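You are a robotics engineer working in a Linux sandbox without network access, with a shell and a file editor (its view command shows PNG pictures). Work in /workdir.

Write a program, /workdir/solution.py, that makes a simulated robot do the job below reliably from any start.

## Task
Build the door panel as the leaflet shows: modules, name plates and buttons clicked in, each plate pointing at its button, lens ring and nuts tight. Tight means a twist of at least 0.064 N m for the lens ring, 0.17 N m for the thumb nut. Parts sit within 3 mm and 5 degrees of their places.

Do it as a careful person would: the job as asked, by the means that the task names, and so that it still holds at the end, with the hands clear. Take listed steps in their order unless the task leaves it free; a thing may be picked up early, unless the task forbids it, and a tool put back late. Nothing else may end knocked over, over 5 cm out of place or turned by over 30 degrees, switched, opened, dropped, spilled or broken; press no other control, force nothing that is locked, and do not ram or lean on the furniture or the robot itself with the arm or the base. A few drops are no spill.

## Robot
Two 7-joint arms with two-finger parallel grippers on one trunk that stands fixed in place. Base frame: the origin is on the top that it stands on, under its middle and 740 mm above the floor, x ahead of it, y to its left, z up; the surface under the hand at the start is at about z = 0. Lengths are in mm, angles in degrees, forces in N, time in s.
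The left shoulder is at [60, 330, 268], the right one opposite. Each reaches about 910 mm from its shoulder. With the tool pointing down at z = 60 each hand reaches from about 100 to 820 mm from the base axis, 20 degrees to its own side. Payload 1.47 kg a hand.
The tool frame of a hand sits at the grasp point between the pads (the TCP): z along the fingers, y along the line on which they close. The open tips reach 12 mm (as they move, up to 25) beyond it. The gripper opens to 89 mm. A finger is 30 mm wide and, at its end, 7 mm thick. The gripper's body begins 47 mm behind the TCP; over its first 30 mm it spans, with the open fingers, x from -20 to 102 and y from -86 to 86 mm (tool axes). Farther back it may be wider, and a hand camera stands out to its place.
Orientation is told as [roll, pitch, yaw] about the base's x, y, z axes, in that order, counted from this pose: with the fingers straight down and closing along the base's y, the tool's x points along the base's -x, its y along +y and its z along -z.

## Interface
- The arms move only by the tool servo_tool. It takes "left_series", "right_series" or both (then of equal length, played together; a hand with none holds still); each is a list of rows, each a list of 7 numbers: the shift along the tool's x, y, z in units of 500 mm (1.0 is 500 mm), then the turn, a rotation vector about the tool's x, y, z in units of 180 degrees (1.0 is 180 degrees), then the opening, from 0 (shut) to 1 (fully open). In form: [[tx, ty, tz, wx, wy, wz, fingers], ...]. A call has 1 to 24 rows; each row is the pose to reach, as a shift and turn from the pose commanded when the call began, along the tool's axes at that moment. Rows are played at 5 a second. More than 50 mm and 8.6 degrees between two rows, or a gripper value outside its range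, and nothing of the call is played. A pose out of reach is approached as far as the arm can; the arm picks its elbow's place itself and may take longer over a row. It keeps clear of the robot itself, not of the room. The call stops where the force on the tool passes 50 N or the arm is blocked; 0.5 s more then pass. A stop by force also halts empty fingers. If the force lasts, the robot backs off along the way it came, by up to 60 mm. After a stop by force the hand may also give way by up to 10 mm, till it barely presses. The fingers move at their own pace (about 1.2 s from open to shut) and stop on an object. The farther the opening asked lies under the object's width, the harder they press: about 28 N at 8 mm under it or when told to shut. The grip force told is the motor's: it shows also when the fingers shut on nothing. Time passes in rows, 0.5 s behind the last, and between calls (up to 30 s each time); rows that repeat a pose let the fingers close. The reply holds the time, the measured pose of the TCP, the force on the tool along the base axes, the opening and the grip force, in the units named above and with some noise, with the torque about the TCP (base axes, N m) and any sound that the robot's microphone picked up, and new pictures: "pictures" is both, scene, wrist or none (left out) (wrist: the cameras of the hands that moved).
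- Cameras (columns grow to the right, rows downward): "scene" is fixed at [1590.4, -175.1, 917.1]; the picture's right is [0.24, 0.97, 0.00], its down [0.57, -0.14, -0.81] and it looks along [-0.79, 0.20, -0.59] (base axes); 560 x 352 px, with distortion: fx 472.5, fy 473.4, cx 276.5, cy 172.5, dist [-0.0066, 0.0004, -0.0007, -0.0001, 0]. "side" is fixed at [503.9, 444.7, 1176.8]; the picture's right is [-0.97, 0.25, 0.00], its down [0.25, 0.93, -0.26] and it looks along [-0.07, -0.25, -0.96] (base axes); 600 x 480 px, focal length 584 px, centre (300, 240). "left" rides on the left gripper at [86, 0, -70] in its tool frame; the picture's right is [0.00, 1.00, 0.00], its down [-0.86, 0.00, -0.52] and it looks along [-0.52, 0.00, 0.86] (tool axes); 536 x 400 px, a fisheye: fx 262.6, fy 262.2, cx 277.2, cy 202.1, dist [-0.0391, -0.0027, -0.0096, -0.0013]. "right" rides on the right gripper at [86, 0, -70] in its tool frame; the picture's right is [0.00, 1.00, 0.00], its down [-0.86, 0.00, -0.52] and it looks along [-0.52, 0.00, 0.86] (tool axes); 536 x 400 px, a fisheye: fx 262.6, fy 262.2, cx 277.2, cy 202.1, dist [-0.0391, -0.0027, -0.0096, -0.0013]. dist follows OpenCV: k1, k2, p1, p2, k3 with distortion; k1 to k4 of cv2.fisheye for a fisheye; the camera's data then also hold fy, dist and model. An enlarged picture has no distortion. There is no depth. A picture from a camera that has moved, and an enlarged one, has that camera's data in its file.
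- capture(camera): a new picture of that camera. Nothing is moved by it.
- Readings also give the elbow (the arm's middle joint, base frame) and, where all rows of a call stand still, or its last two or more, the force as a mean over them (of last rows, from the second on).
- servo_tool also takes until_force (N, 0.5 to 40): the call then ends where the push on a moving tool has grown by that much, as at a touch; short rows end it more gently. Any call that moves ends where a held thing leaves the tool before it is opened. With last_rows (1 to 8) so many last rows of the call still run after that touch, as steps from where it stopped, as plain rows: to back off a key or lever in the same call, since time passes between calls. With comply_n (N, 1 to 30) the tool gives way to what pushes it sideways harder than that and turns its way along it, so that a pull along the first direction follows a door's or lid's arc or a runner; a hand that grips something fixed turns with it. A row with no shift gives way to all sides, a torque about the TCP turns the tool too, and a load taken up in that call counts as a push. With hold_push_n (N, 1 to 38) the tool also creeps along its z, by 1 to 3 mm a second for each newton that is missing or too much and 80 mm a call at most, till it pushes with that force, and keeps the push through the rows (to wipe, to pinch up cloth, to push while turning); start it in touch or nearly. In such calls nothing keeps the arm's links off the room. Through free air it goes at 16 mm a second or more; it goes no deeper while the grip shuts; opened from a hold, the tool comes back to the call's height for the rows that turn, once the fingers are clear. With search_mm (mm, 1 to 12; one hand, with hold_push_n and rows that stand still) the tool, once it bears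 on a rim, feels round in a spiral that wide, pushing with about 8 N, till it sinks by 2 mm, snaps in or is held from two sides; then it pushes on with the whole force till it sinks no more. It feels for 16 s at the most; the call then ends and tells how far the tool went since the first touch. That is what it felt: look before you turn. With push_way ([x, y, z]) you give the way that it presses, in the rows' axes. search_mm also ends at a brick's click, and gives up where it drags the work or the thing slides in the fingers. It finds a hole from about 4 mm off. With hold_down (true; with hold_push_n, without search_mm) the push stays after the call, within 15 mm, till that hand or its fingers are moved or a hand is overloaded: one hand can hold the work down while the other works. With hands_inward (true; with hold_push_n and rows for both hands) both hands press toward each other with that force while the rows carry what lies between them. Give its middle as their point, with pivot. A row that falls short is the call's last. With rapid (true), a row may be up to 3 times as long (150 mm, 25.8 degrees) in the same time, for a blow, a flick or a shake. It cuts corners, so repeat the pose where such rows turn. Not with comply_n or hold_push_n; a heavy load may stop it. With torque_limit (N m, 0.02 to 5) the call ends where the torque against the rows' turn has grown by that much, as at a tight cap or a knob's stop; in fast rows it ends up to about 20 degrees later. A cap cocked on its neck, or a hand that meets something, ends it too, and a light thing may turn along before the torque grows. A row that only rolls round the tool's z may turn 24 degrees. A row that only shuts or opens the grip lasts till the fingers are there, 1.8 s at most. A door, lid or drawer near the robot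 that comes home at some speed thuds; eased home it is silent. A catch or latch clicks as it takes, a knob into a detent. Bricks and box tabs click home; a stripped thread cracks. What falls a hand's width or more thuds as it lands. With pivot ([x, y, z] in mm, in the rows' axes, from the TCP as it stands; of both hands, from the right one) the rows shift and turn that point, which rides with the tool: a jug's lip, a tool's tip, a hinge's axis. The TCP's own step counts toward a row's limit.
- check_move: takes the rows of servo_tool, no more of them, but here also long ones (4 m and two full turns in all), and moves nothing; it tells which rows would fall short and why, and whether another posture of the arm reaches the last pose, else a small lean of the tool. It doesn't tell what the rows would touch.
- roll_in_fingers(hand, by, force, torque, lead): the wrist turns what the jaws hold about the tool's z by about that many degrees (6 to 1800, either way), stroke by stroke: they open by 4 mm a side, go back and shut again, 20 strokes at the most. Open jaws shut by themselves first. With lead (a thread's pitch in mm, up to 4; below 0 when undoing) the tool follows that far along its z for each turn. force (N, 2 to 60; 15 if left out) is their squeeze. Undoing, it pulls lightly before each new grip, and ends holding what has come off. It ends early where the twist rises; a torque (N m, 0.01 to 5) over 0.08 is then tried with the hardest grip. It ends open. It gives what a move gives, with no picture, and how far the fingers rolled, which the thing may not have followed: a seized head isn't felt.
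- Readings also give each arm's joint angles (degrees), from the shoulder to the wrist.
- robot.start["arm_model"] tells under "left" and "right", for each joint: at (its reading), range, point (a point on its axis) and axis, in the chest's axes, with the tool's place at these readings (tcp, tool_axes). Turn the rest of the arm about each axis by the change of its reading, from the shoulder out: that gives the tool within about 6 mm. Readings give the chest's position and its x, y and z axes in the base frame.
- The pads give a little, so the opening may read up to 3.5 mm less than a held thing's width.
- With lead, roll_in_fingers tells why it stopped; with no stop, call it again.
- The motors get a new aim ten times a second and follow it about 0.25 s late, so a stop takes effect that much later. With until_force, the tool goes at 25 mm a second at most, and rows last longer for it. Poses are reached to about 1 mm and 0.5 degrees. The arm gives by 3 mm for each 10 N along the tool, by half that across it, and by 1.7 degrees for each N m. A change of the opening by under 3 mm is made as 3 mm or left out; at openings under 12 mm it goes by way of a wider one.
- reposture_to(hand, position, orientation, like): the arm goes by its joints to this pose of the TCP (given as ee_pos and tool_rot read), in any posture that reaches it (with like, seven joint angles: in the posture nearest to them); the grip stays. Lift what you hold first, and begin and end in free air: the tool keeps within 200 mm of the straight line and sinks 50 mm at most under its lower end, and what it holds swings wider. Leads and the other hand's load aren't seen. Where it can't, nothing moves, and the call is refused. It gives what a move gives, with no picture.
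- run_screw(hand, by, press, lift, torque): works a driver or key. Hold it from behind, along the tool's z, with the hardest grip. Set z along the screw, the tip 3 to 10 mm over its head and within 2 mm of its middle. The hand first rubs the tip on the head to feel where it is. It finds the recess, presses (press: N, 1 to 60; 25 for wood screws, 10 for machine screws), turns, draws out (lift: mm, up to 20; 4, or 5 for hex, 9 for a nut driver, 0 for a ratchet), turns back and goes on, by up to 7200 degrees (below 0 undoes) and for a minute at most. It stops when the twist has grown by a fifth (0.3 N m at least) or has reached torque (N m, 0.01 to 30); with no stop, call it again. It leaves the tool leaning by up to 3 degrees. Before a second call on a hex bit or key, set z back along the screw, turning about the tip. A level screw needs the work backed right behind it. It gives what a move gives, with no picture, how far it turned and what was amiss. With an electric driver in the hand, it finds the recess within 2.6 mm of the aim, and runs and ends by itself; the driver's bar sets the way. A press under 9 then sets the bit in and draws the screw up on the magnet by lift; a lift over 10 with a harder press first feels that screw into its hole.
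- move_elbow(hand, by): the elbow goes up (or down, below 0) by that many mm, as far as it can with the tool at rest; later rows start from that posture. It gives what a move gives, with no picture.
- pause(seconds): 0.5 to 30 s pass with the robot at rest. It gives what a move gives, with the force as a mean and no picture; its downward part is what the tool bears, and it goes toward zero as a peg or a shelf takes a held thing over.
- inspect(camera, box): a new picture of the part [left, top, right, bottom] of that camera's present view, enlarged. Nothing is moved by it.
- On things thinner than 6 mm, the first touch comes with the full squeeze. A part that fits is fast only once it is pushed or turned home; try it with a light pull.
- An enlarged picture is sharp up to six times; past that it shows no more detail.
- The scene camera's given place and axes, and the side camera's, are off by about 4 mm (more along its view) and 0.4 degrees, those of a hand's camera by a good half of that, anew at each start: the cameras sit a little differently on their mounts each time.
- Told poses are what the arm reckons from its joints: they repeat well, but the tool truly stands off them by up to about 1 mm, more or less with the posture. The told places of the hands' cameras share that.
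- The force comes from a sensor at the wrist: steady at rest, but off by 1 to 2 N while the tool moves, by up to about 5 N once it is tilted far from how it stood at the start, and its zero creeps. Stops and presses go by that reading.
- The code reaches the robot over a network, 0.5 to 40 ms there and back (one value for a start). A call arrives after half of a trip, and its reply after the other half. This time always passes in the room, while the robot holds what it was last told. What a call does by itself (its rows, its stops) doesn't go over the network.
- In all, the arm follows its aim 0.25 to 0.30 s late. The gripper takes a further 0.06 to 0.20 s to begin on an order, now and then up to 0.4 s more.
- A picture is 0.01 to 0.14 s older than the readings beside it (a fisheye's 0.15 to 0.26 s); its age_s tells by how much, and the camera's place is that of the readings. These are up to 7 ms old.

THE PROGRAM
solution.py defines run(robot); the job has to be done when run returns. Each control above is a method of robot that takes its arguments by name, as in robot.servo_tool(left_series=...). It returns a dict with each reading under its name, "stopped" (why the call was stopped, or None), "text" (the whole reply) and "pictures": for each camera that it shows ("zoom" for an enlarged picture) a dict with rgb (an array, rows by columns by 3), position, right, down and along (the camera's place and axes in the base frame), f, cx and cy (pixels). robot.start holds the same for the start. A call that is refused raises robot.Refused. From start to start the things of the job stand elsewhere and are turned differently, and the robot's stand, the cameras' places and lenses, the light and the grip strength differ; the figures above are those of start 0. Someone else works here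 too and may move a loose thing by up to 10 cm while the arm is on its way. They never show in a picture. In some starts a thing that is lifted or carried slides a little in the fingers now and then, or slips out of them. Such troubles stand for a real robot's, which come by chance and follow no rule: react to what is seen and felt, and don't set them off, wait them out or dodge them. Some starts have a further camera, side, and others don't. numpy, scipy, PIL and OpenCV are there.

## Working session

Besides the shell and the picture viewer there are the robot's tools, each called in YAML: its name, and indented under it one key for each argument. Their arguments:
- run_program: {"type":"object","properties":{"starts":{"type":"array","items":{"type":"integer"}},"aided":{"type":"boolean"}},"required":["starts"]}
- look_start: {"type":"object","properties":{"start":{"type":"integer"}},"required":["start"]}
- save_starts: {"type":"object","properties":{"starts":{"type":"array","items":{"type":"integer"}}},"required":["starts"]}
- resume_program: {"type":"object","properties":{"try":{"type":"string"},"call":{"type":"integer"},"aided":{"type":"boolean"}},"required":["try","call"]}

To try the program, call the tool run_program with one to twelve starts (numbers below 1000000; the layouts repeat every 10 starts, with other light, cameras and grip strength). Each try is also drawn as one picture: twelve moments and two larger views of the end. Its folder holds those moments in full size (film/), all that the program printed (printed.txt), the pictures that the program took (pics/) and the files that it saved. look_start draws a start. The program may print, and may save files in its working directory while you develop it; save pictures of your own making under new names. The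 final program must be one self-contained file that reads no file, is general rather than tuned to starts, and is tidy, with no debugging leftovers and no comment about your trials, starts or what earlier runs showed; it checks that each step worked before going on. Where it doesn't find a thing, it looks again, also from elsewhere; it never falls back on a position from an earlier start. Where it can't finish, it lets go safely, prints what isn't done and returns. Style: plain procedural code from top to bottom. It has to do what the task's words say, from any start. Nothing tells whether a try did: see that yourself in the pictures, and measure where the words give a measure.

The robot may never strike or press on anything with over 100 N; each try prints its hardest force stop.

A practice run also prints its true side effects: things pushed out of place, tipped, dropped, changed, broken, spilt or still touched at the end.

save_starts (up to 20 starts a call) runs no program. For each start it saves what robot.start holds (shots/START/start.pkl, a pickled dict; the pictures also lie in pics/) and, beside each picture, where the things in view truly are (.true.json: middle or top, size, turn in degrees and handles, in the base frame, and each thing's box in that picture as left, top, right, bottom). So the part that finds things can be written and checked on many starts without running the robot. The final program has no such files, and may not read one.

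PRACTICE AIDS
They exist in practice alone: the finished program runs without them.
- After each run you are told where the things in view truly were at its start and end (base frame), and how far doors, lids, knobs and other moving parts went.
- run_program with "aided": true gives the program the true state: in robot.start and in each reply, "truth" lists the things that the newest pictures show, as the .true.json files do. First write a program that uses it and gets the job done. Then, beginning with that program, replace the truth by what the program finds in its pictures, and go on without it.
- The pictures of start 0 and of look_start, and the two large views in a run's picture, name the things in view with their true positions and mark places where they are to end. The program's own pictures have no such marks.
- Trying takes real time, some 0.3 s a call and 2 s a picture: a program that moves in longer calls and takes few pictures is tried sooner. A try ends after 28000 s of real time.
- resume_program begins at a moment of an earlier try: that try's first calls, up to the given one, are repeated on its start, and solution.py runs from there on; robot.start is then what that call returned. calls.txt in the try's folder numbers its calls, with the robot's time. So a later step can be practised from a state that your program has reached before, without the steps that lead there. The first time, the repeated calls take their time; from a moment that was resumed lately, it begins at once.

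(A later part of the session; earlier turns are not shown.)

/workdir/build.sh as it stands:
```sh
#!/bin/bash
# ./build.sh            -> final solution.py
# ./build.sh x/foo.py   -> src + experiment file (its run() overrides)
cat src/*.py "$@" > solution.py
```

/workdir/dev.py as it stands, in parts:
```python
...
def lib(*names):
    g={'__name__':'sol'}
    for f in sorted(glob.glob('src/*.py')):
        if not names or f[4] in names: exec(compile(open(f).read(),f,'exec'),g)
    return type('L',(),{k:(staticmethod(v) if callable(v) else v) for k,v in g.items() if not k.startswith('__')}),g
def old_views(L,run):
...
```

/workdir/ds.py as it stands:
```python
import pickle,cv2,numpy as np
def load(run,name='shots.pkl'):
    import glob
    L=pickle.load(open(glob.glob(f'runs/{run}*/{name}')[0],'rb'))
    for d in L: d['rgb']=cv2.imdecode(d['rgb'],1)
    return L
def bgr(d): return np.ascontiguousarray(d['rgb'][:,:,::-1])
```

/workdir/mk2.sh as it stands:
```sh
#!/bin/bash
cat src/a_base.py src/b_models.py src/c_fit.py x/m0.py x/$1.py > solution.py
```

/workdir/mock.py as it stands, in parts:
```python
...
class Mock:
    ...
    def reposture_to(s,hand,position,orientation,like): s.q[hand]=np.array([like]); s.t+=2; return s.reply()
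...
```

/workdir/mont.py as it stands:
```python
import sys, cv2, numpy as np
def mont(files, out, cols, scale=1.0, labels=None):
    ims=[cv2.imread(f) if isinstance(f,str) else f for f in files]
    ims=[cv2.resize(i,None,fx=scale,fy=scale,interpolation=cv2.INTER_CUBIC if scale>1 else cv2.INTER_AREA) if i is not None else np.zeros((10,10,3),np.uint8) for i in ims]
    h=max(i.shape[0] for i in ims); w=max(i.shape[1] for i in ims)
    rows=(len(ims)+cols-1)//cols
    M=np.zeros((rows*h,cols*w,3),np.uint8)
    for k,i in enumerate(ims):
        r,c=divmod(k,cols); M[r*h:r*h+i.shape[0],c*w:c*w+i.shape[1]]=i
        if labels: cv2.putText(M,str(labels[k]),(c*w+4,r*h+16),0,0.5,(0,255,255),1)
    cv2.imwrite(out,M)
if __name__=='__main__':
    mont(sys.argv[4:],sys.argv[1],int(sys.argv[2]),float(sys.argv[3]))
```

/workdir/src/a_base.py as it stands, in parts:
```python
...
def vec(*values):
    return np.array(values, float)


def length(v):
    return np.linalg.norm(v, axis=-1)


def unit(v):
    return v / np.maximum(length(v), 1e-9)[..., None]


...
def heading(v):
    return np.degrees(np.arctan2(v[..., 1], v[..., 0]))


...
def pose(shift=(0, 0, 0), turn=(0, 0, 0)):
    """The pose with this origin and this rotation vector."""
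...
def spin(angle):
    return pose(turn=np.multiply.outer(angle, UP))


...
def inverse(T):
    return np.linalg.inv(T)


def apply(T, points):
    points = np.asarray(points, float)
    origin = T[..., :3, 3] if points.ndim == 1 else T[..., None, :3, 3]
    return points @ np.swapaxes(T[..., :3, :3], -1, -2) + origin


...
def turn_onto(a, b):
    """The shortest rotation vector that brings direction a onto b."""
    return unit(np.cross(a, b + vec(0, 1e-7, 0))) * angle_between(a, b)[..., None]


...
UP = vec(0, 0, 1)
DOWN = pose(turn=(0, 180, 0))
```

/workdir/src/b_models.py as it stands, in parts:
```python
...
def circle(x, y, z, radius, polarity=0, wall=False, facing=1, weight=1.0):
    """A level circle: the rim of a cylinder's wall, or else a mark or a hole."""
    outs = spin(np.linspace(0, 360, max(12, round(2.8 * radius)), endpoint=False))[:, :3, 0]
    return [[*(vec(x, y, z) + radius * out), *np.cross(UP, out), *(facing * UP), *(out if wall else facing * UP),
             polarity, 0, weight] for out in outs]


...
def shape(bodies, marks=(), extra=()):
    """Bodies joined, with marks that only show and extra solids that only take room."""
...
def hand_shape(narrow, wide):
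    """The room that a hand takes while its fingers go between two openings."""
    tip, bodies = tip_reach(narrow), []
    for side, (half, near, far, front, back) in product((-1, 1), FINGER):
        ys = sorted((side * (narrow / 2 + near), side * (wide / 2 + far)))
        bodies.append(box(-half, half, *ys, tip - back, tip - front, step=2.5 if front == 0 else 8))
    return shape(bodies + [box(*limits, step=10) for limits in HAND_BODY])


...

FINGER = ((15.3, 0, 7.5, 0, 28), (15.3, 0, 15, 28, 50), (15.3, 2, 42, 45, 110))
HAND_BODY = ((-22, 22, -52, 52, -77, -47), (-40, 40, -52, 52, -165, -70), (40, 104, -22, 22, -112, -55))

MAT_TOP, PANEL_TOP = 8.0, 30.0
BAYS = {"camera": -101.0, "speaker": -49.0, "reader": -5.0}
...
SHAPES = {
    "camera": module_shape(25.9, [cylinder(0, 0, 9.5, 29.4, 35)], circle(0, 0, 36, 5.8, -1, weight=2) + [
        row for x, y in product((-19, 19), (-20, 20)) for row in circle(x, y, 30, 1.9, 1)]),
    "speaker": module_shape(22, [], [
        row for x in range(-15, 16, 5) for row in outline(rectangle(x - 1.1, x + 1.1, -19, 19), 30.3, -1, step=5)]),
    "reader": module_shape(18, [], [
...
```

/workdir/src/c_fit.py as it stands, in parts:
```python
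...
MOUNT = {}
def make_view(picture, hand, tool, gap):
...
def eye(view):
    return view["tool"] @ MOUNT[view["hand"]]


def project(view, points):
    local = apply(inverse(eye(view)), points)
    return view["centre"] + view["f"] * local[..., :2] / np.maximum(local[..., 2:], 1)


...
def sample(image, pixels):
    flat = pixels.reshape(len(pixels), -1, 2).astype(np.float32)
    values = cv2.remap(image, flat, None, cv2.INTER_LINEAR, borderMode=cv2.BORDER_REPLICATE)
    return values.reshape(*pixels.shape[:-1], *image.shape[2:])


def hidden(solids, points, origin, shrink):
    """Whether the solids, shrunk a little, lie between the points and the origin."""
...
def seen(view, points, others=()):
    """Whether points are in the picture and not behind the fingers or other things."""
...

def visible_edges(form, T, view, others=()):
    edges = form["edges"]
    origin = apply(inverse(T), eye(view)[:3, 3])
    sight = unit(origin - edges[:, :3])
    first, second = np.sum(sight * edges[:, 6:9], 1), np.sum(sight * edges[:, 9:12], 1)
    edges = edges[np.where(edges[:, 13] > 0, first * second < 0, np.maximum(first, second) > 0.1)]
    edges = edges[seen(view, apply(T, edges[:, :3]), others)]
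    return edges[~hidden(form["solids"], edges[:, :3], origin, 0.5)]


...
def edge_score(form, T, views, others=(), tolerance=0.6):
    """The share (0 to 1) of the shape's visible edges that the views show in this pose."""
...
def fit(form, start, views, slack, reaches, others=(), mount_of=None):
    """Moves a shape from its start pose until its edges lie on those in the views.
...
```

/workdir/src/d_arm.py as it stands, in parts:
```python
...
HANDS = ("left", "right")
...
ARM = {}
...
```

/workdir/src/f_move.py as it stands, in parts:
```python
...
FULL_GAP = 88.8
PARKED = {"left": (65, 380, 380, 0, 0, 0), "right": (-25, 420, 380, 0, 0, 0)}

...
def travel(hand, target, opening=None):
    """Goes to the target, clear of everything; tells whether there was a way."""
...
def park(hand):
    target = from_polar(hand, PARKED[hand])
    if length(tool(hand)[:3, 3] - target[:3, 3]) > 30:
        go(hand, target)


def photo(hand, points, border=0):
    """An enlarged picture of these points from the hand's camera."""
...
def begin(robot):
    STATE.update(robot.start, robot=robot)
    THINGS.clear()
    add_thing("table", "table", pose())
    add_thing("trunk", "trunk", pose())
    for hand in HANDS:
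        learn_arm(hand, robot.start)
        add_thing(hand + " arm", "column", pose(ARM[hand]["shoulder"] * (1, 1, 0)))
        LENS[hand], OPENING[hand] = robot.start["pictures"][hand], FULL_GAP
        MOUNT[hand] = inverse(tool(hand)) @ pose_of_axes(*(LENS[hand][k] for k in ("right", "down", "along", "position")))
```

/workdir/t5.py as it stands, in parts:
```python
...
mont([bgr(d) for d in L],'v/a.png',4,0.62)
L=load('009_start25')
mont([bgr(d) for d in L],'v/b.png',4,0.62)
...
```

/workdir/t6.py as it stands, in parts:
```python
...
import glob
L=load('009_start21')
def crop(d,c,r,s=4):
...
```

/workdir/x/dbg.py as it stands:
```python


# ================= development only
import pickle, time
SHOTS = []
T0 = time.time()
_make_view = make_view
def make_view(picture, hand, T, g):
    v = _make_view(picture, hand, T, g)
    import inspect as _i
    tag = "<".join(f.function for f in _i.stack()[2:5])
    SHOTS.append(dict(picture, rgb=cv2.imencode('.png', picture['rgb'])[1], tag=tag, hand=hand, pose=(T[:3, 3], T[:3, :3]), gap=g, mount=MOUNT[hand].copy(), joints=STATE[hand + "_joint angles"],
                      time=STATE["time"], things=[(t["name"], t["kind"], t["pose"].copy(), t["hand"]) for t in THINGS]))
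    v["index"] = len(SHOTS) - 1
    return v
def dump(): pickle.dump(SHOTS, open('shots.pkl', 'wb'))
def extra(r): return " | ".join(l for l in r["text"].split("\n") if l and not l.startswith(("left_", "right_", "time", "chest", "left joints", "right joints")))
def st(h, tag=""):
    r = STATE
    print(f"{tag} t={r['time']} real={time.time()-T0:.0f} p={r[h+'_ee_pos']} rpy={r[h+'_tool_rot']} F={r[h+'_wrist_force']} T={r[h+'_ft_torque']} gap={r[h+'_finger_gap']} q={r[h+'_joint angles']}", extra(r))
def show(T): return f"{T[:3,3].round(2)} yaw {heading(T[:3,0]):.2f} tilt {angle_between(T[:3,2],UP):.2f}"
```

```bash
cd /workdir && grep -v "^\[" runs/016_start9/printed.txt | cut -c1-330; grep "^\[" runs/016_start9/printed.txt | grep -v OK | cut -c1-380| head -30;  grep -c OK runs/016_start9/printed.txt; grep OK runs/016_start9/printed.txt | awk '{for(i=1;i<=NF;i++) if($i=="clear" && $(i+1)<10) print}' | head -20
cat > t8.py <<'E'
from dev import *
from ds import *
L,g=lib('a','b','c'); globals().update(g)
ims=[]
for d in load('016'):
    T=np.eye(4); T[:3,3],T[:3,:3]=d['pose']; MOUNT['left']=d['mount']; v=make_view(d,'left',T,d['gap']); O,w=d['other']
    im=(255*(bgr(d)/255.)**.7).astype(np.uint8); im=cv2.resize(im,None,fx=1.6,fy=1.6,interpolation=cv2.INTER_CUBIC)
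    for u in (project(v,apply(O,hand_shape(round(w),round(w))['edges'][:,:3]))+.5)*1.6-.5: cv2.circle(im,(int(u[0]*16),int(u[1]*16)),14,(0,0,255),-1,cv2.LINE_AA,4)
    ims.append(im)
mont(ims,'v/a.png',2)
E
python3 t8.py
```

```text
start t=0.0 real=0 p=[501.7, 382.3, 257.5] rpy=[0.0, -0.1, 0.1] F=[0.0, 0.0, -0.2] T=[0.0, 0.01, 0.0] gap=88.7 q=[90.6, -51.8, -71.3, 114.6, -48.2, 88.3, -148.8] 
start t=1.8 real=1 p=[388.3, -47.6, 334.5] rpy=[0.0, 0.0, 0.0] F=[0.1, -0.1, 0.2] T=[0.01, 0.02, 0.0] gap=88.7 q=[36.5, -8.9, 3.8, 109.1, 0.6, 79.8, -139.8] 
parked t=7.0 real=5 p=[220.1, 675.0, 379.4] rpy=[0.0, 0.0, -114.9] F=[-0.2, 0.1, 0.0] T=[-0.02, -0.03, 0.0] gap=88.7 q=[-64.4, -18.1, -0.6, 110.4, -0.1, 87.7, 0.2] 
parked t=10.4 real=8 p=[440.3, -507.9, 379.6] rpy=[0.1, 0.0, 154.9] F=[0.0, -0.1, 0.1] T=[0.02, 0.0, 0.0] gap=88.7 q=[-23.8, -10.5, -1.1, 103.3, -0.3, 87.2, 0.3] the right upper arm leant on something, up to 4 N
over t=14.8 real=11 p=[292.9, 95.6, 300.2] rpy=[0.0, 0.0, 135.0] F=[-0.3, 0.0, -0.1] T=[-0.01, -0.04, 0.0] gap=88.7 q=[-8.3, -40.7, 39.2, 131.0, 24.5, 83.3, -24.6] 
elbow_up t=16.6 real=13 p=[292.7, 95.9, 300.0] rpy=[0.0, -0.1, 135.1] F=[-0.2, 0.1, -0.3] T=[-0.02, -0.03, 0.0] gap=88.7 q=[45.7, -29.2, -0.4, 132.3, -0.2, 76.9, 0.5] 
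probed t=16.6 real=53 p=[292.7, 95.9, 300.0] rpy=[0.0, -0.1, 135.1] F=[-0.2, 0.1, -0.3] T=[-0.02, -0.03, 0.0] gap=88.7 q=[45.7, -29.2, -0.4, 132.3, -0.2, 76.9, 0.5] every row is in reach
[-88. 120.  32.  30.  30.   0.] ease -5 clear 18 [112.  -5.   0. 166. -16.  60.  37.] left hand would fall short: row 9, 10, 11, 12, 13 (row 9: the arm would meet the robot's body; short by 29.0 mm and 7.0 degrees; another posture of the arm reaches the last pose)
[-88. 120.  32.  30.  30.  90.] ease -5 clear 22 [112.  -5.   0. 166. -16.  60. 127.] left hand would fall short: row 10, 11, 12, 13, 14, 15 (row 10: the arm would meet the robot's body; short by 6.0 mm and 2.0 degrees; another posture of the arm reaches the last pose)
[-88. 120.  32.  30.  30. -90.] ease -5 clear 22 [112.  -5.   0. 166. -16.  60. -53.] left hand would fall short: row 18, 19, 20, 21, 22, 23 (row 18: the arm would meet the robot's body; short by 16.0 mm and 8.0 degrees; another posture of the arm reaches the last pose)
[-88. 120.  32.  50.   0.  90.] ease -1 clear 14 [141.  -5.   0. 172. -32.  61. 171.] left hand would fall short: row 15, 16 (row 15: the arm would meet the robot's body; short by 14.0 mm and 0.0 degrees; no clear posture reaches the last pose from here)
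[-88. 120.  32.  50.   0. -90.] ease 4 clear 14 [140.  -5.   0. 172. -32.  61.  -9.] left hand would fall short: row 22, 23 (row 22: the arm would meet the robot's body; short by 14.0 mm and 0.0 degrees; no clear posture reaches the last pose from here)
[-88. 120.  32. -50.   0.  90.] ease 4 clear 15 [ 36.  -5.   0. 172.  32.  61.   9.] left hand would fall short: row 15, 16 (row 15: the arm would meet the robot's body; short by 7.0 mm and 0.0 degrees; no clear posture reaches the last pose from here)
[-88. 120.  32. -50.   0. -90.] ease -1 clear 15 [  36.   -5.    0.  172.   32.   61. -171.] left hand would fall short: row 22, 23 (row 22: the arm would meet the robot's body; short by 7.0 mm and 0.0 degrees; no clear posture reaches the last pose from here)
[-88. 120.  32. -50.   0. 160.] ease 4 clear 5 [ 36.  -5.   0. 172.  32.  61.  79.] left hand would fall short: row 23, 24 (row 23: the arm would meet the robot's body; short by 7.0 mm and 0.0 degrees; no clear posture reaches the last pose from here; it does with the tool turned by [9.0, 7.0, -10.0] degrees about the base axes)
[-93. 173.  32.   0.  30. -90.] ease 14 clear 23 [ 93.  -6.   0. 162.  -0.  54. -90.] left hand would fall short: row 17, 18, 19, 20, 21, 22, 23 (row 17: the arm would meet the robot's body; short by 15.0 mm and 8.0 degrees; another posture of the arm reaches the last pose)
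[-93. 173.  32.  30.   0.   0.] ease -2 clear 8 [120. -22.   0. 178. -39.  46.  59.] left hand would fall short: row 9, 10, 11, 12 (row 9: the arm would meet the robot's body; short by 34.0 mm and 0.0 degrees; another posture of the arm reaches the last pose)
[-93. 173.  32.  30.   0. -90.] ease -2 clear 51 [119. -22.   0. 178. -39.  46. -31.] left hand would fall short: row 15, 16, 17, 18, 19, 20, 23 (row 15: the arm would meet the robot's body; short by 8.0 mm and 4.0 degrees; another posture of the arm reaches the last pose)
[-93. 173.  32.  50.   0.   0.] ease 10 clear 5 [135.   0.   0. 166. -41.  60.  78.] left hand would fall short: row 10, 11, 12, 13, 14 (row 10: the arm would meet the robot's body; short by 23.0 mm and 6.0 degrees; another posture of the arm reaches the last pose)
[-93. 173.  32.  50.   0.  90.] ease 2 clear 52 [135.   0.   0. 166. -41.  60. 168.] left hand would fall short: row 12 (row 12: the arm would meet the robot's body; short by 7.0 mm and 2.0 degrees; another posture of the arm reaches the last pose)
[-93. 173.  32.  50.   0. -90.] ease 10 clear 52 [135.   0.   0. 166. -41.  60. -12.] left hand would fall short: row 15, 16, 17, 18, 19, 20, 21, 22, 23, 24 (row 15: the arm would meet the robot's body; short by 14.0 mm and 7.0 degrees; another posture of the arm reaches the last pose)
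[-100.  199.   35.    0.    0.    0.] ease -7 clear 0 [100. -32.   0. 183.  -0.  29.  -0.] left hand would fall short: row 9, 10, 11, 12 (row 9: the arm would meet the robot's body; short by 24.0 mm and 0.0 degrees; another posture of the arm reaches the last pose)
[-100.  199.   35.    0.    0.  -90.] ease -7 clear 30 [100. -32.   0. 183.  -0.  29. -90.] left hand would fall short: row 16, 17, 18, 19, 20, 21, 22, 23, 24 (row 16: the arm would meet the robot's body; short by 8.0 mm and 4.0 degrees; another posture of the arm reaches the last pose)
[-100.  199.   35.    0.    0.  160.] ease -7 clear 43 [100. -32.   0. 183.  -0.  29. 160.] left hand would fall short: row 18 (row 18: the arm would meet the robot's body; short by 11.0 mm and 0.0 degrees; another posture of the arm reaches the last pose)
[-100.  199.   35.    0.   15.   90.] ease 6 clear 15 [100. -17.   0. 170.   0.  42.  90.] left hand would fall short: row 8, 9, 10, 11, 12 (row 8: the arm would meet the robot's body; short by 13.0 mm and 2.0 degrees; another posture of the arm reaches the last pose)
[-100.  199.   35.    0.   15.  -90.] ease 6 clear 15 [100. -17.   0. 170.  -0.  42. -90.] left hand would fall short: row 16, 17, 18, 19, 20, 21, 22, 23, 24 (row 16: the arm would meet the robot's body; short by 15.0 mm and 7.0 degrees; another posture of the arm reaches the last pose)
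[-100.  199.   35.    0.   15.  160.] ease 6 clear 28 [100. -17.   0. 170.   0.  42. 160.] left hand would fall short: row 15, 16 (row 15: the arm would meet the robot's body; short by 14.0 mm and 5.0 degrees; another posture of the arm reaches the last pose)
[-100.  199.   35.   30.    0.    0.] ease 3 clear 3 [123. -17.   0. 173. -41.  44.  58.] left hand would fall short: row 9, 10, 11, 12, 13 (row 9: the arm would meet the robot's body; short by 29.0 mm and 6.0 degrees; another posture of the arm reaches the last pose)
[-100.  199.   35.   30.    0.   90.] ease 3 clear 30 [123. -17.   0. 173. -41.  44. 148.] left hand would fall short: row 8, 9, 10, 11, 12 (row 8: the arm would meet the robot's body; short by 33.0 mm and 6.0 degrees; another posture of the arm reaches the last pose)
[-100.  199.   35.   30.    0.  -90.] ease 3 clear 30 [123. -17.   0. 173. -41.  44. -32.] left hand would fall short: row 14, 15, 16, 17, 18, 19, 20, 21, 22, 23, 24 (row 14: the arm would meet the robot's body; short by 7.0 mm and 3.0 degrees; another posture of the arm reaches the last pose)
[-100.  199.   35.  -30.   30.   90.] ease 2 clear 1 [ 82.   5.   0. 152.  20.  63.  56.] left hand would fall short: row 10, 11, 12, 13, 14 (row 10: the arm would meet the robot's body; short by 7.0 mm and 2.0 degrees; no clear posture reaches the last pose from here; it does with the tool turned by [-12.0, -9.0, 0.0] degrees about the base axes)
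[-100.  199.   35.  -30.   30.  -90.] ease 2 clear 1 [  82.    5.    0.  152.   20.   63. -124.] left hand would fall short: row 18, 19, 20, 21, 22, 23, 24 (row 18: the arm would meet the robot's body; short by 5.0 mm and 3.0 degrees; no clear posture reaches the last pose from here; it does with the tool turned by [-13.0, 0.0, 7.0] degrees about the base axes)
[-100.  199.   35.   50.    0.    0.] ease 14 clear 3 [138.   2.   0. 162. -44.  61.  76.] left hand would fall short: row 7, 8, 9, 10, 11, 12, 13, 14 (row 7: the arm would meet the robot's body; short by 14.0 mm and 3.0 degrees; another posture of the arm reaches the last pose)
[-100.  199.   35.   50.    0.   90.] ease 4 clear 30 [138.   2.   0. 162. -44.  61. 166.] left hand would fall short: row 8, 9, 10, 11, 12, 13, 14, 15, 16 (row 8: the arm would meet the robot's body; short by 6.0 mm and 1.0 degrees; another posture of the arm reaches the last pose)
[-100.  199.   35.   50.    0.  -90.] ease 14 clear 30 [138.   2.   0. 162. -44.  61. -14.] left hand would fall short: row 13, 14, 15, 16, 17, 18, 19, 20, 21, 22, 23, 24 (row 13: the arm would meet the robot's body; short by 5.0 mm and 2.0 degrees; another posture of the arm reaches the last pose)
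[-86. 325.  32.   0.  60.  90.] ease 2 clear 4 [ 86.  42.   0. 102.   0.  96.  90.] left hand would fall short: row 11, 12, 13, 14, 15, 16, 17 (row 11: the arm would meet the other arm; short by 12.0 mm and 4.0 degrees; another posture of the arm reaches the last pose)
[-86. 325.  32.   0.  60. -90.] ease 2 clear -2 [ 86.  42.   0. 102.  -0.  96. -90.] left hand would fall short: row 17, 18, 19, 20, 21, 22, 23, 24 (row 17: the arm would meet the other arm; short by 13.0 mm and 5.0 degrees; another posture of the arm reaches the last pose)
148
[-88. 120.  32.   0.  30. 160.] ease 4 clear 9 [ 88. -17.   0. 172.   0.  54. 160.] OK
[-88. 120.  32.   0.  60.  90.] ease -6 clear 7 [ 88.  17.   0. 149.   0.  75.  90.] OK
[-88. 120.  32.   0.  60. -90.] ease -6 clear 7 [ 88.  17.   0. 149.  -0.  75. -90.] OK
[-93. 173.  32.   0.  15.   0.] ease 1 clear 0 [ 93. -22.   0. 175.  -0.  42.  -0.] OK
[-93. 173.  32. -30.  30.   0.] ease 19 clear -3 [ 73.   3.   0. 157.  19.  61. -35.] OK
[-100.  199.   35.  -30.   30.  160.] ease 2 clear 8 [ 82.   5.   0. 152.  20.  63. 126.] OK
[-86. 325.  32. -30.   0.  90.] ease 20 clear 8 [ 72.   5.   0. 151.  46.  42.  37.] OK
[-86. 325.  32. -30.   0. -90.] ease 20 clear 8 [  72.    5.    0.  151.   46.   42. -143.] OK
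[-86. 325.  32. -30.  30.  90.] ease 19 clear 5 [ 72.  22.   0. 127.  22.  70.  61.] OK
[-86. 325.  32. -30.  30. -90.] ease 19 clear 5 [  72.   22.    0.  127.   22.   70. -119.] OK
[-86. 325.  32. -50.   0.   0.] ease 34 clear 0 [ 60.  16.   0. 142.  52.  62. -68.] OK
[-86. 325.  32. -50.   0.  90.] ease 34 clear 4 [ 60.  16.   0. 142.  52.  62.  22.] OK
[-86. 325.  32. -50.   0. -90.] ease 12 clear 4 [  60.   16.    0.  142.   52.   62. -158.] OK
[-86. 325.  32. -50.   0. 160.] ease 34 clear -1 [ 60.  16.   0. 142.  52.  62.  92.] OK
[-83. 348.  32.   0.  15. -90.] ease 4 clear -2 [ 83.  10.   0. 141.  -0.  45. -90.] OK
[-83. 348.  32. -30.   0. 160.] ease 29 clear 3 [ 70.   8.   0. 147.  45.  43. 108.] OK
[-83. 348.  32. -30.  30.   0.] ease 44 clear 7 [ 70.  25.   0. 122.  22.  72. -28.] OK
[-83. 348.  32. -30.  30. 160.] ease 38 clear 7 [ 70.  25.   0. 122.  22.  72. 132.] OK
[-88. 258.  32. -30.   0.  90.] ease 13 clear 9 [ 71.  -5.   0. 163.  45.  42.  33.] OK
[-88. 258.  32. -30.   0. -90.] ease 13 clear 9 [  71.   -5.    0.  163.   45.   42. -147.] OK
```

View /workdir/v/a.png

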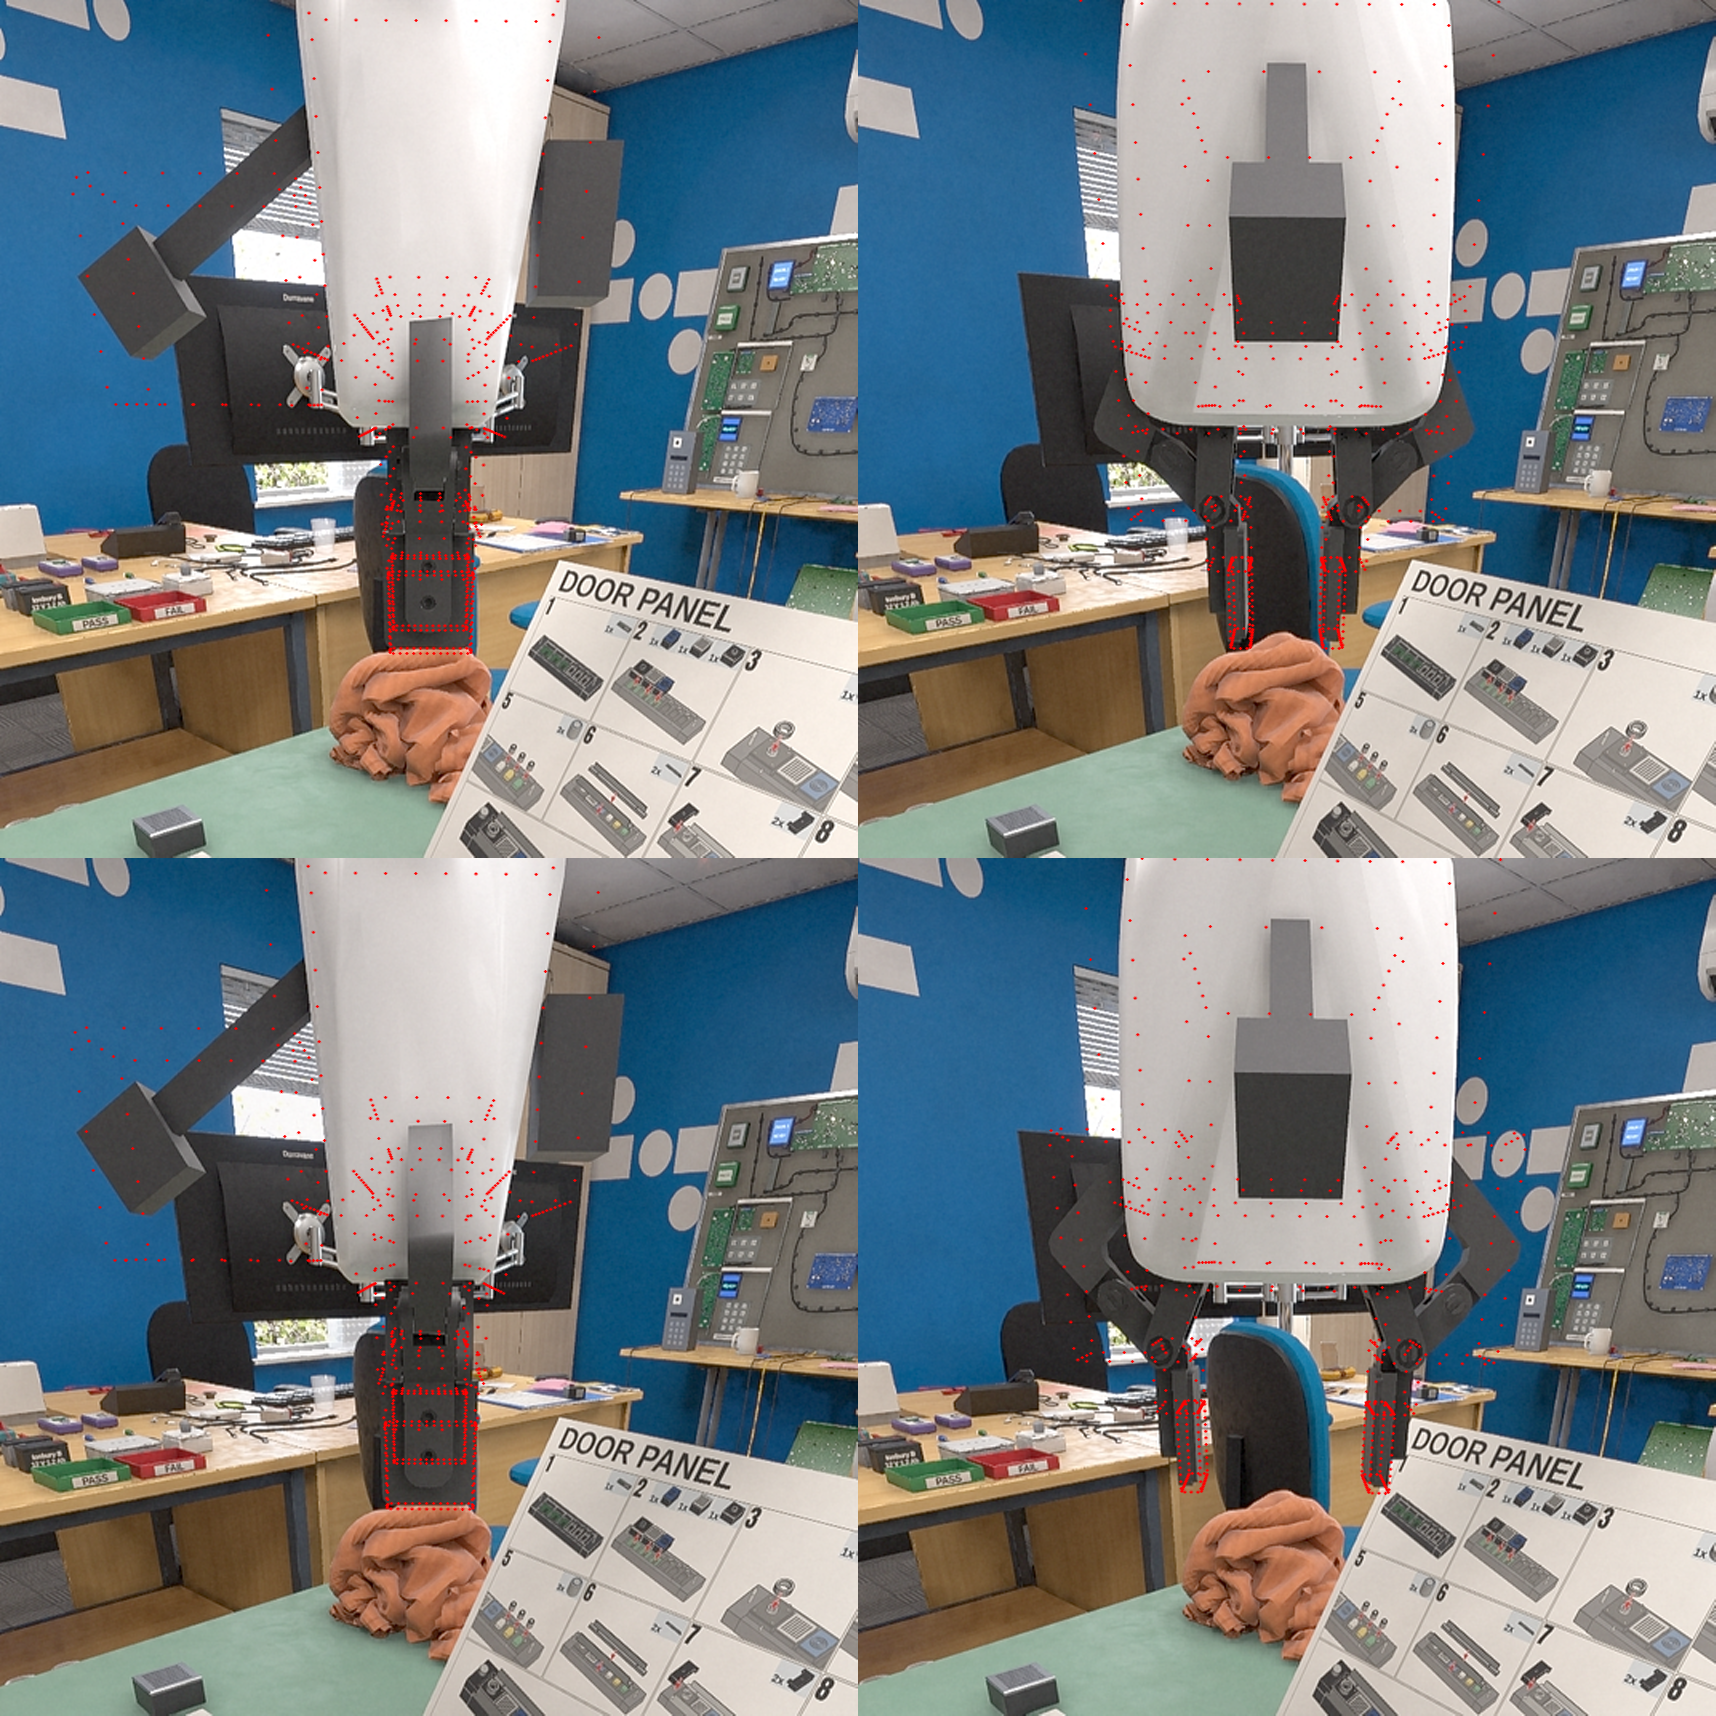

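```bash
cd /workdir && cat > t8.py <<'E'
from dev import *
from ds import *
L,g=lib('a','b','c'); globals().update(g)
ims=[]
D=load('016')
def ortho(d,P,ar,br,s,grid,gam):
    T=np.eye(4); T[:3,3],T[:3,:3]=d['pose']; MOUNT['left']=d['mount']; v=make_view(d,'left',T,d['gap']); O,w=d['other']
    A,B=np.meshgrid(np.arange(*ar,1/s),np.arange(*br,1/s))
    uv=project(v,apply(O,P(A,B))).astype(np.float32)
    im=cv2.remap((255*np.minimum(bgr(d)/255.*gam,1)**.7).astype(np.uint8),uv[...,0],uv[...,1],cv2.INTER_CUBIC)
    for a in range(ar[0],ar[1],grid):
        cv2.putText(im,str(a),(int((a-ar[0])*s),10),0,.35,(0,255,255))
        for b in range(br[0],br[1],grid): cv2.circle(im,(int((a-ar[0])*s),int((b-br[0])*s)),1,(0,0,255),-1)
    for b in range(br[0],br[1],grid): cv2.putText(im,str(b),(0,int((b-br[0])*s)),0,.35,(0,255,255))
    return im
ims=[ortho(D[0],lambda A,B:np.dstack([A,0*A,B]),(-80,130),(-170,40),4,10,1.3),ortho(D[1],lambda A,B:np.dstack([0*A,A,B]),(-70,70),(-100,40),6,10,2.5),
ortho(D[0],lambda A,B:np.dstack([A,0*A+22*np.sign(apply(inverse(D[0]['other'][0]),D[0]['pose'][0])[1]),B]),(-40,40),(-50,35),10,5,3),ortho(D[3],lambda A,B:np.dstack([0*A,A,B]),(0,85),(-55,30),10,5,2.5)]
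print(D[1]['other'][1],D[3]['other'][1])
mont(ims,'v/a.png',2)
E
python3 t8.py
```

```text
28.5 64.5
```

View /workdir/v/a.png

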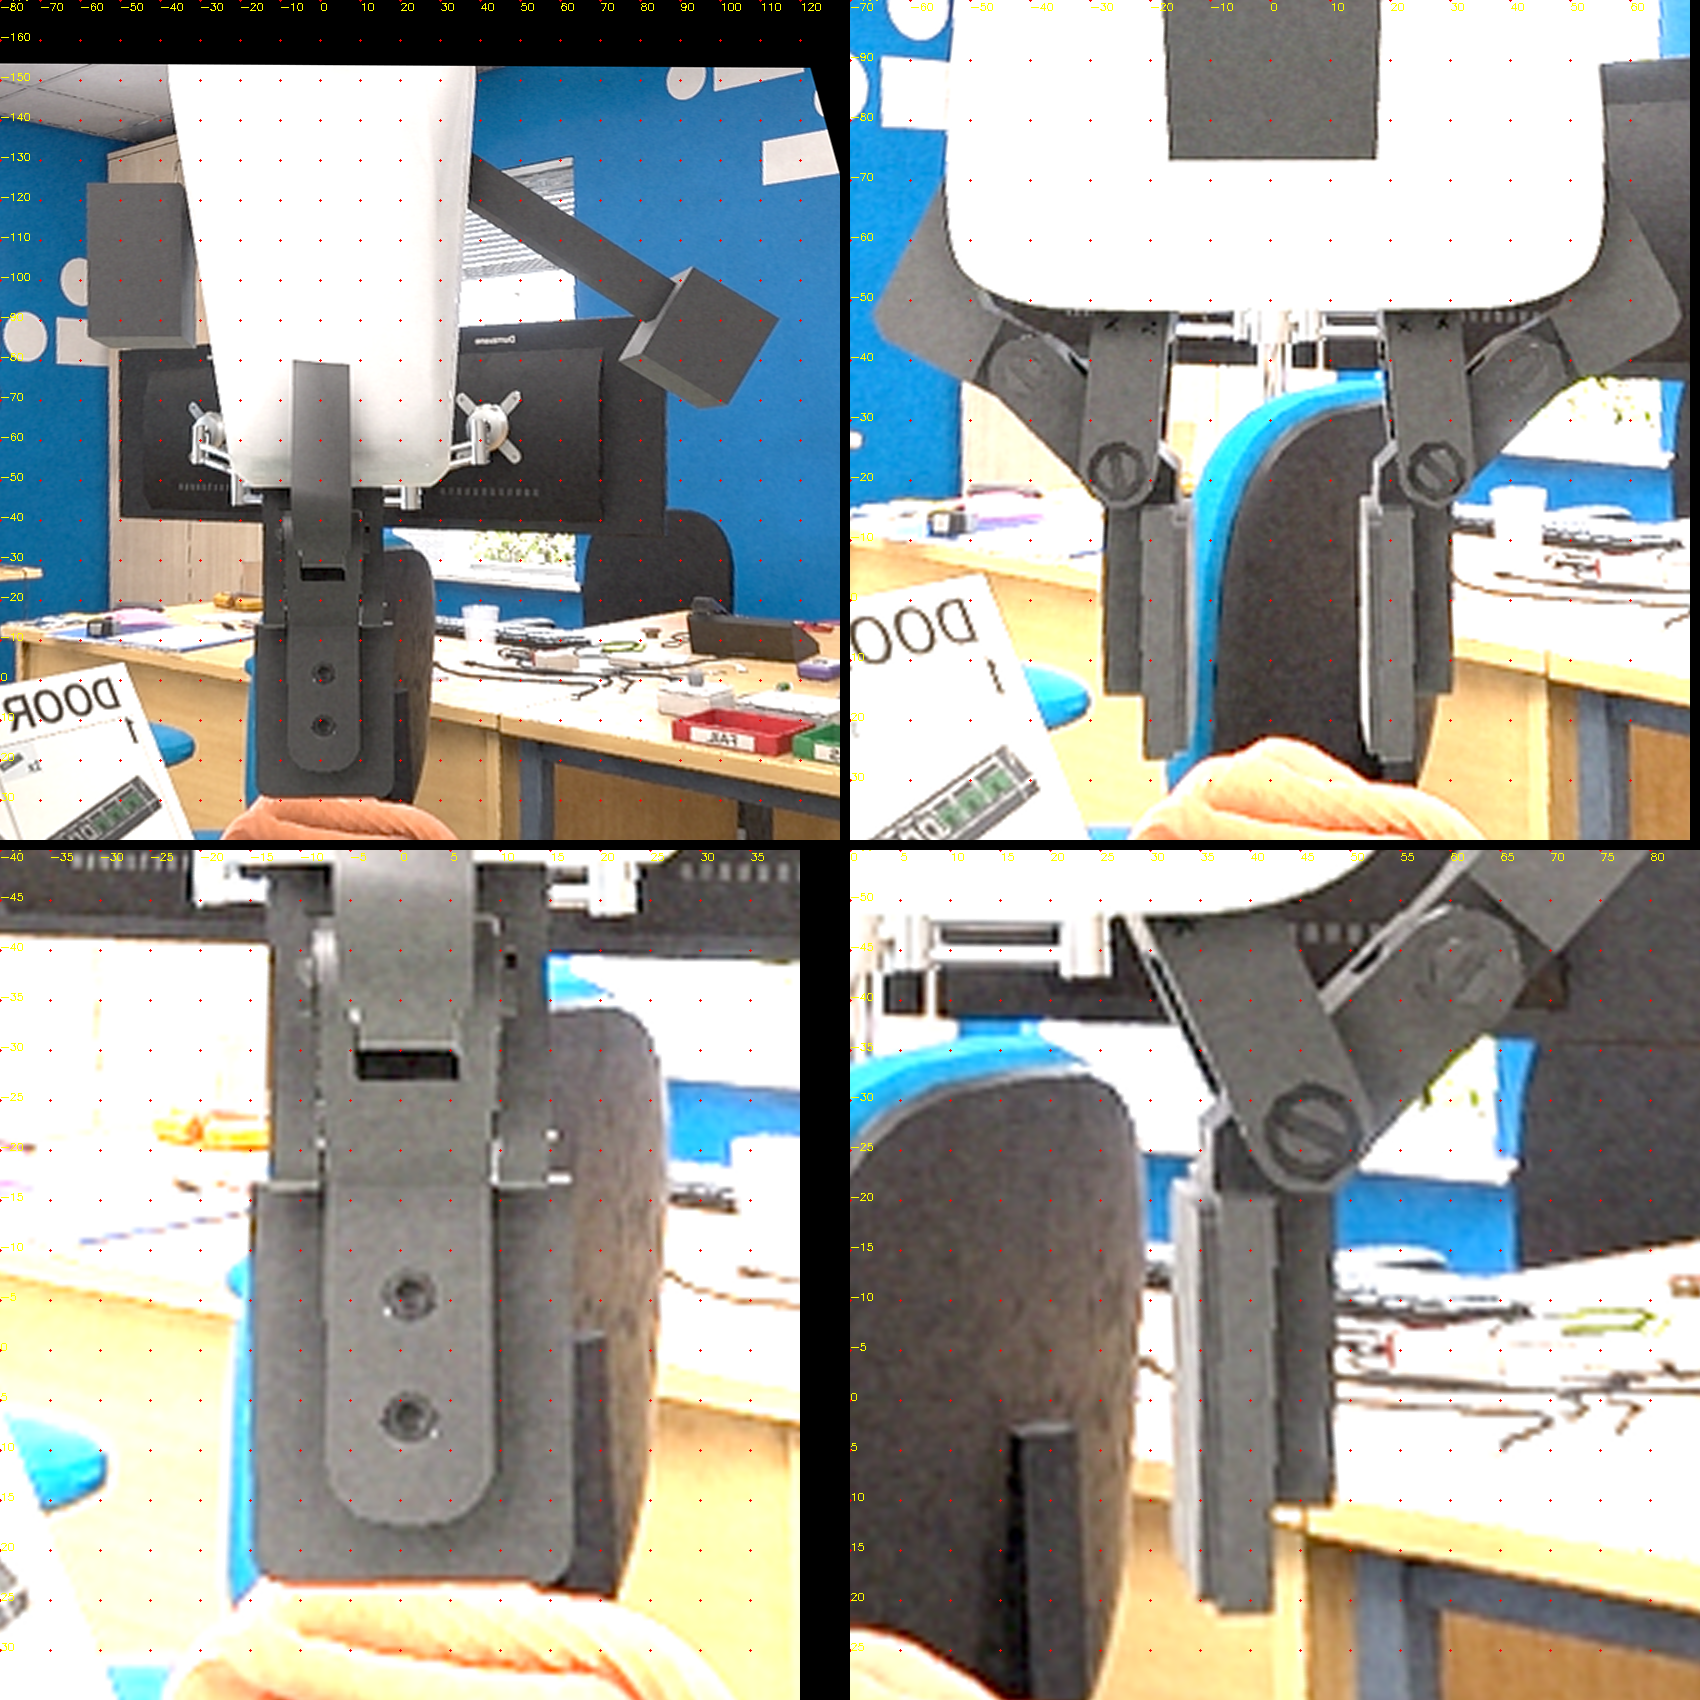

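```bash
cd /workdir
python3 - <<'E'
s=open('src/b_models.py').read()
a=s.index('FINGER = '); b=s.index('MAT_TOP, PANEL_TOP')
s=s[:a]+'''FINGER = ((15.8, 0, 7, 0, 40), (8.5, 7, 14.5, 7, 40), (15, 3, 19, 40, 75), (10, 19, 53, 52, 100))
HAND_BODY = ((-25, 30, -54, 54, -80, -47), (-39, 39, -54, 54, -165, -80), (-56, -39, -17, 17, -123, -82),
             (39, 110, -16, 16, -125, -66))

'''+s[b:]
s=s.replace('step=2.5 if front == 0 else 8','step=2.5 if front < 20 else 8')
s+='''
# For each kind: the turn about its z after which it looks the same (0: round), and the directions
# in its frame that can point up when it lies on a top.
SIDES = [(1, 0, 0), (0, 1, 0)]
PERIOD = dict(camera=180, speaker=180, reader=180, ring=0, plate=360, button=0, rail=360, block=360, nut=0, panel=360)
RESTS = dict.fromkeys(BAYS, [UP, -UP] + SIDES) | dict(
    ring=[UP, SIDES[1]], button=[UP, -UP, SIDES[1]], nut=[UP, -UP, SIDES[1]], panel=[UP],
    plate=[UP, -UP, (-1, 0, 0)] + SIDES, block=[UP, -UP, (-1, 0, 0)] + SIDES, rail=[UP, (0, -1, 0), (0, 0.87, -0.49)])
'''
open('src/b_models.py','w').write(s)
s=open('src/f_move.py').read()
s=s.replace('"right": (-25, 420, 380, 0, 0, 0)','"right": (8, 380, 400, 0, 0, 0)')
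open('src/f_move.py','w').write(s)
E
cat > src/g_find.py <<'E'


# ---------------------------------------------------------------- searching the table
# The views are laid onto planes at several heights. Edges that really lie at a height fall
# together there, and a shape is sought by summing them along its own edges.

CELL, LEVEL = 1.5, 4.0
SIGHT = unit(vec(-0.23, 0, 1))
SURVEY = {"left": ((150, 470), (280, 330), (390, 220), (500, 100), (330, -60), (220, 50), (90, 130), (140, 230)),
          "right": ((440, 20), (610, -10), (720, -130), (800, -250), (670, -400), (560, -290), (450, -170), (290, -190))}
BEARINGS = {"left": (-68, 65), "right": (8, 60)}


def edge_maps(views, plane, low, high, others=()):
    """A function that gives, for a height and one of 8 directions, how well the views show such edges."""
    xs, ys = (np.arange(a, b, CELL) for a, b in zip(low, high))
    grid = np.stack([*np.meshgrid(xs, ys), np.zeros((len(ys), len(xs)))], -1)

    @lru_cache(maxsize=None)
    def field(level):
        total, count = np.zeros(grid.shape[:2], np.complex64), np.full(grid.shape[:2], 0.4, np.float32)
        points = apply(plane, grid + level * LEVEL * UP)
        for view in views:
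            coarse = points[::8, ::8]
            shown = seen(view, coarse.reshape(-1, 3), others).reshape(coarse.shape[:2])
            shown = np.kron(ndimage.binary_erosion(shown, border_value=1), np.ones((8, 8), int))[:len(ys), :len(xs)]
            for window in ndimage.find_objects(shown):
                image = sample(view["colour"], project(view, points[window]))
                slope = (cv2.Sobel(image, cv2.CV_32F, 1, 0) + 1j * cv2.Sobel(image, cv2.CV_32F, 0, 1)) / 8
                doubled = np.sum(slope ** 2, 2)
                strength = np.sqrt(np.abs(doubled)) + 1e-3
                total[window] += shown[window] * doubled / strength / (
                    cv2.dilate(strength, np.ones((5, 5))) + 1 + 2 * view["grain"])
                count[window] += shown[window]
        return total / count

    @lru_cache(maxsize=None)
    def layer(level, direction):
        return (-120 * np.real(field(level) * np.exp(-1j * np.pi / 4 * direction))).astype(np.int16)

    return layer


def search(form, starts, layer, low, most):
    """The likeliest places of a shape, each a shift of one of its start poses."""
    size = np.array(layer(0, 0).shape)
    best, which = np.full(size, -1.0, np.float32), np.zeros(size, int)
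    for k, T in enumerate(starts):
        above = apply(inverse(T), T[:3, 3] + 1e5 * UP)
        edges = facing_edges(form["edges"], above, 0.5)
        edges = edges[~hidden(form["solids"], edges[:, :3], above, 0.5)]
        edges = edges[np.linspace(0, len(edges) - 1, min(len(edges), 90)).astype(int)]
        points, directions = apply(T, edges[:, :3]), np.round(heading(edges[:, 3:6] @ T[:3, :3].T) / 22.5) % 8
        total = np.zeros(size, np.int16)
        for (x, y, level), direction in zip(np.round(points / (CELL, CELL, LEVEL)).astype(int).tolist(), directions):
            rows, columns = slice(max(0, -y), max(0, size[0] - y)), slice(max(0, -x), max(0, size[1] - x))
            part = layer(level, int(direction))[max(0, y):max(0, size[0] + y), max(0, x):max(0, size[1] + x)]
            total[rows, columns] += part
        score = total * np.float32(1 / (120 * (len(edges) + 4)))
        which[score > best] = k
        best = np.maximum(best, score)
    span = int(form["size"][:2].min() / CELL) | 1
    peaks = np.argwhere((best == ndimage.maximum_filter(best, span)) & (best > 0.1))
    peaks = sorted(map(tuple, peaks), key=lambda cell: -best[cell])[:most]
    return [(pose((low[0] + CELL * j, low[1] + CELL * i, 0)) @ starts[which[i, j]], best[i, j]) for i, j in peaks]


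def lying(form, up, yaw, height):
    """The shape with this direction up, its middle over the origin and its foot at this height."""
    T = spin(yaw) @ pose(turn=turn_onto(vec(*up), UP))
    return pose(-apply(T, form["middle"]) * (1, 1, 0) + (height - apply(T, form["corners"])[:, 2].min()) * UP) @ T


def ways_to_lie(kind, rests, heights):
    form, starts = SHAPES[kind], []
    for up in rests:
        period = PERIOD[kind] if abs(up[2]) == 1 else 360
        count = max(1, round(period * length(form["size"][:2]) / 500))
        starts += [lying(form, up, period * k / count, height) for k in range(count) for height in heights]
    return starts


def gaze(hand, origin, point, facing):
    """The tool pose that puts the camera at the origin and shows the point clear of the fingers."""
    T = spin(np.asarray(facing) + 180) @ DOWN
    return pose(origin, turn_onto(apply(T, SIGHT), point - origin)) @ T @ pose(-MOUNT[hand][:3, 3])


def overview(hand, spot, height=470):
    """A wide view of a spot on the table from high above, or None if there is no way there."""
    point, shoulder = vec(*spot, 0), ARM[hand]["shoulder"] * (1, 1, 0)
    bearing = np.clip(heading(point - shoulder), *BEARINGS[hand])
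    origin = shoulder + apply(spin(bearing), (np.clip(length(point - shoulder), 340, 620), 0, height))
    if travel(hand, gaze(hand, origin, point, bearing), FULL_GAP):
        return photo(hand, [point], 0.47 * length(point - origin))
    return None


def survey():
    views = []
    for hand in HANDS:
        views += [view for view in (overview(hand, spot) for spot in SURVEY[hand]) if view]
        park(hand)
    return views
E
python3 - <<'E'
s=open('/workdir/src/c_fit.py').read()
a=s.index('def visible_edges'); b=s.index('    edges = edges[seen(view')
s=s[:a]+'''def facing_edges(edges, origin, least):
    """The edge samples that lie on a face turned toward the origin, or on the contour."""
    sight = unit(origin - edges[:, :3])
    first, second = np.sum(sight * edges[:, 6:9], 1), np.sum(sight * edges[:, 9:12], 1)
    return edges[np.where(edges[:, 13] > 0, first * second < 0, np.maximum(first, second) > least)]


def visible_edges(form, T, view, others=()):
    origin = apply(inverse(T), eye(view)[:3, 3])
    edges = facing_edges(form["edges"], origin, 0.1)
'''+s[b:]
open('/workdir/src/c_fit.py','w').write(s)
E
cat > t9.py <<'E'
from dev import *
import time
L,g=lib(); globals().update(g)
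for run in('009_start21','009_start25'):
    V=old_views(L,run); t=time.time()
    low,high=(-20,-520),(940,560); layer=edge_maps(V,pose(),low,high)
    C=search(SHAPES['panel'],ways_to_lie('panel',[UP],[8]),layer,low,4); print(time.time()-t)
    for T,s in C:
        for a in(0,180):
            F=fit(SHAPES['panel'],T@spin(a),V,(5,5,.1,.05,.05,2),(6,4,3,2,1.5)); print(show(L,T),s,show(L,F),edge_score(SHAPES['panel'],F,V,(),2.0))
    print(time.time()-t)
    im=np.max([layer(9,k) for k in range(8)],0); cv2.imwrite(f'v/{run}.png',np.clip(im*3,0,255).astype(np.uint8).T[::-1,::-1])
mont(['v/009_start21.png','v/009_start25.png'],'v/a.png',2)
E
python3 t9.py
```

```text
Traceback (most recent call last):
  File "/workdir/t9.py", line 5, in <module>
    V=old_views(L,run); t=time.time()
  File "/workdir/dev.py", line 13, in old_views
    v=L.make_view(d,d['hand'],T,d['gap']); v['tag']=d['tag']; v['m0']=L.inverse(T)@L.camera_pose(d); V.append(v)
                                                                                   ^^^^^^^^^^^^^
AttributeError: type object 'L' has no attribute 'camera_pose'
```

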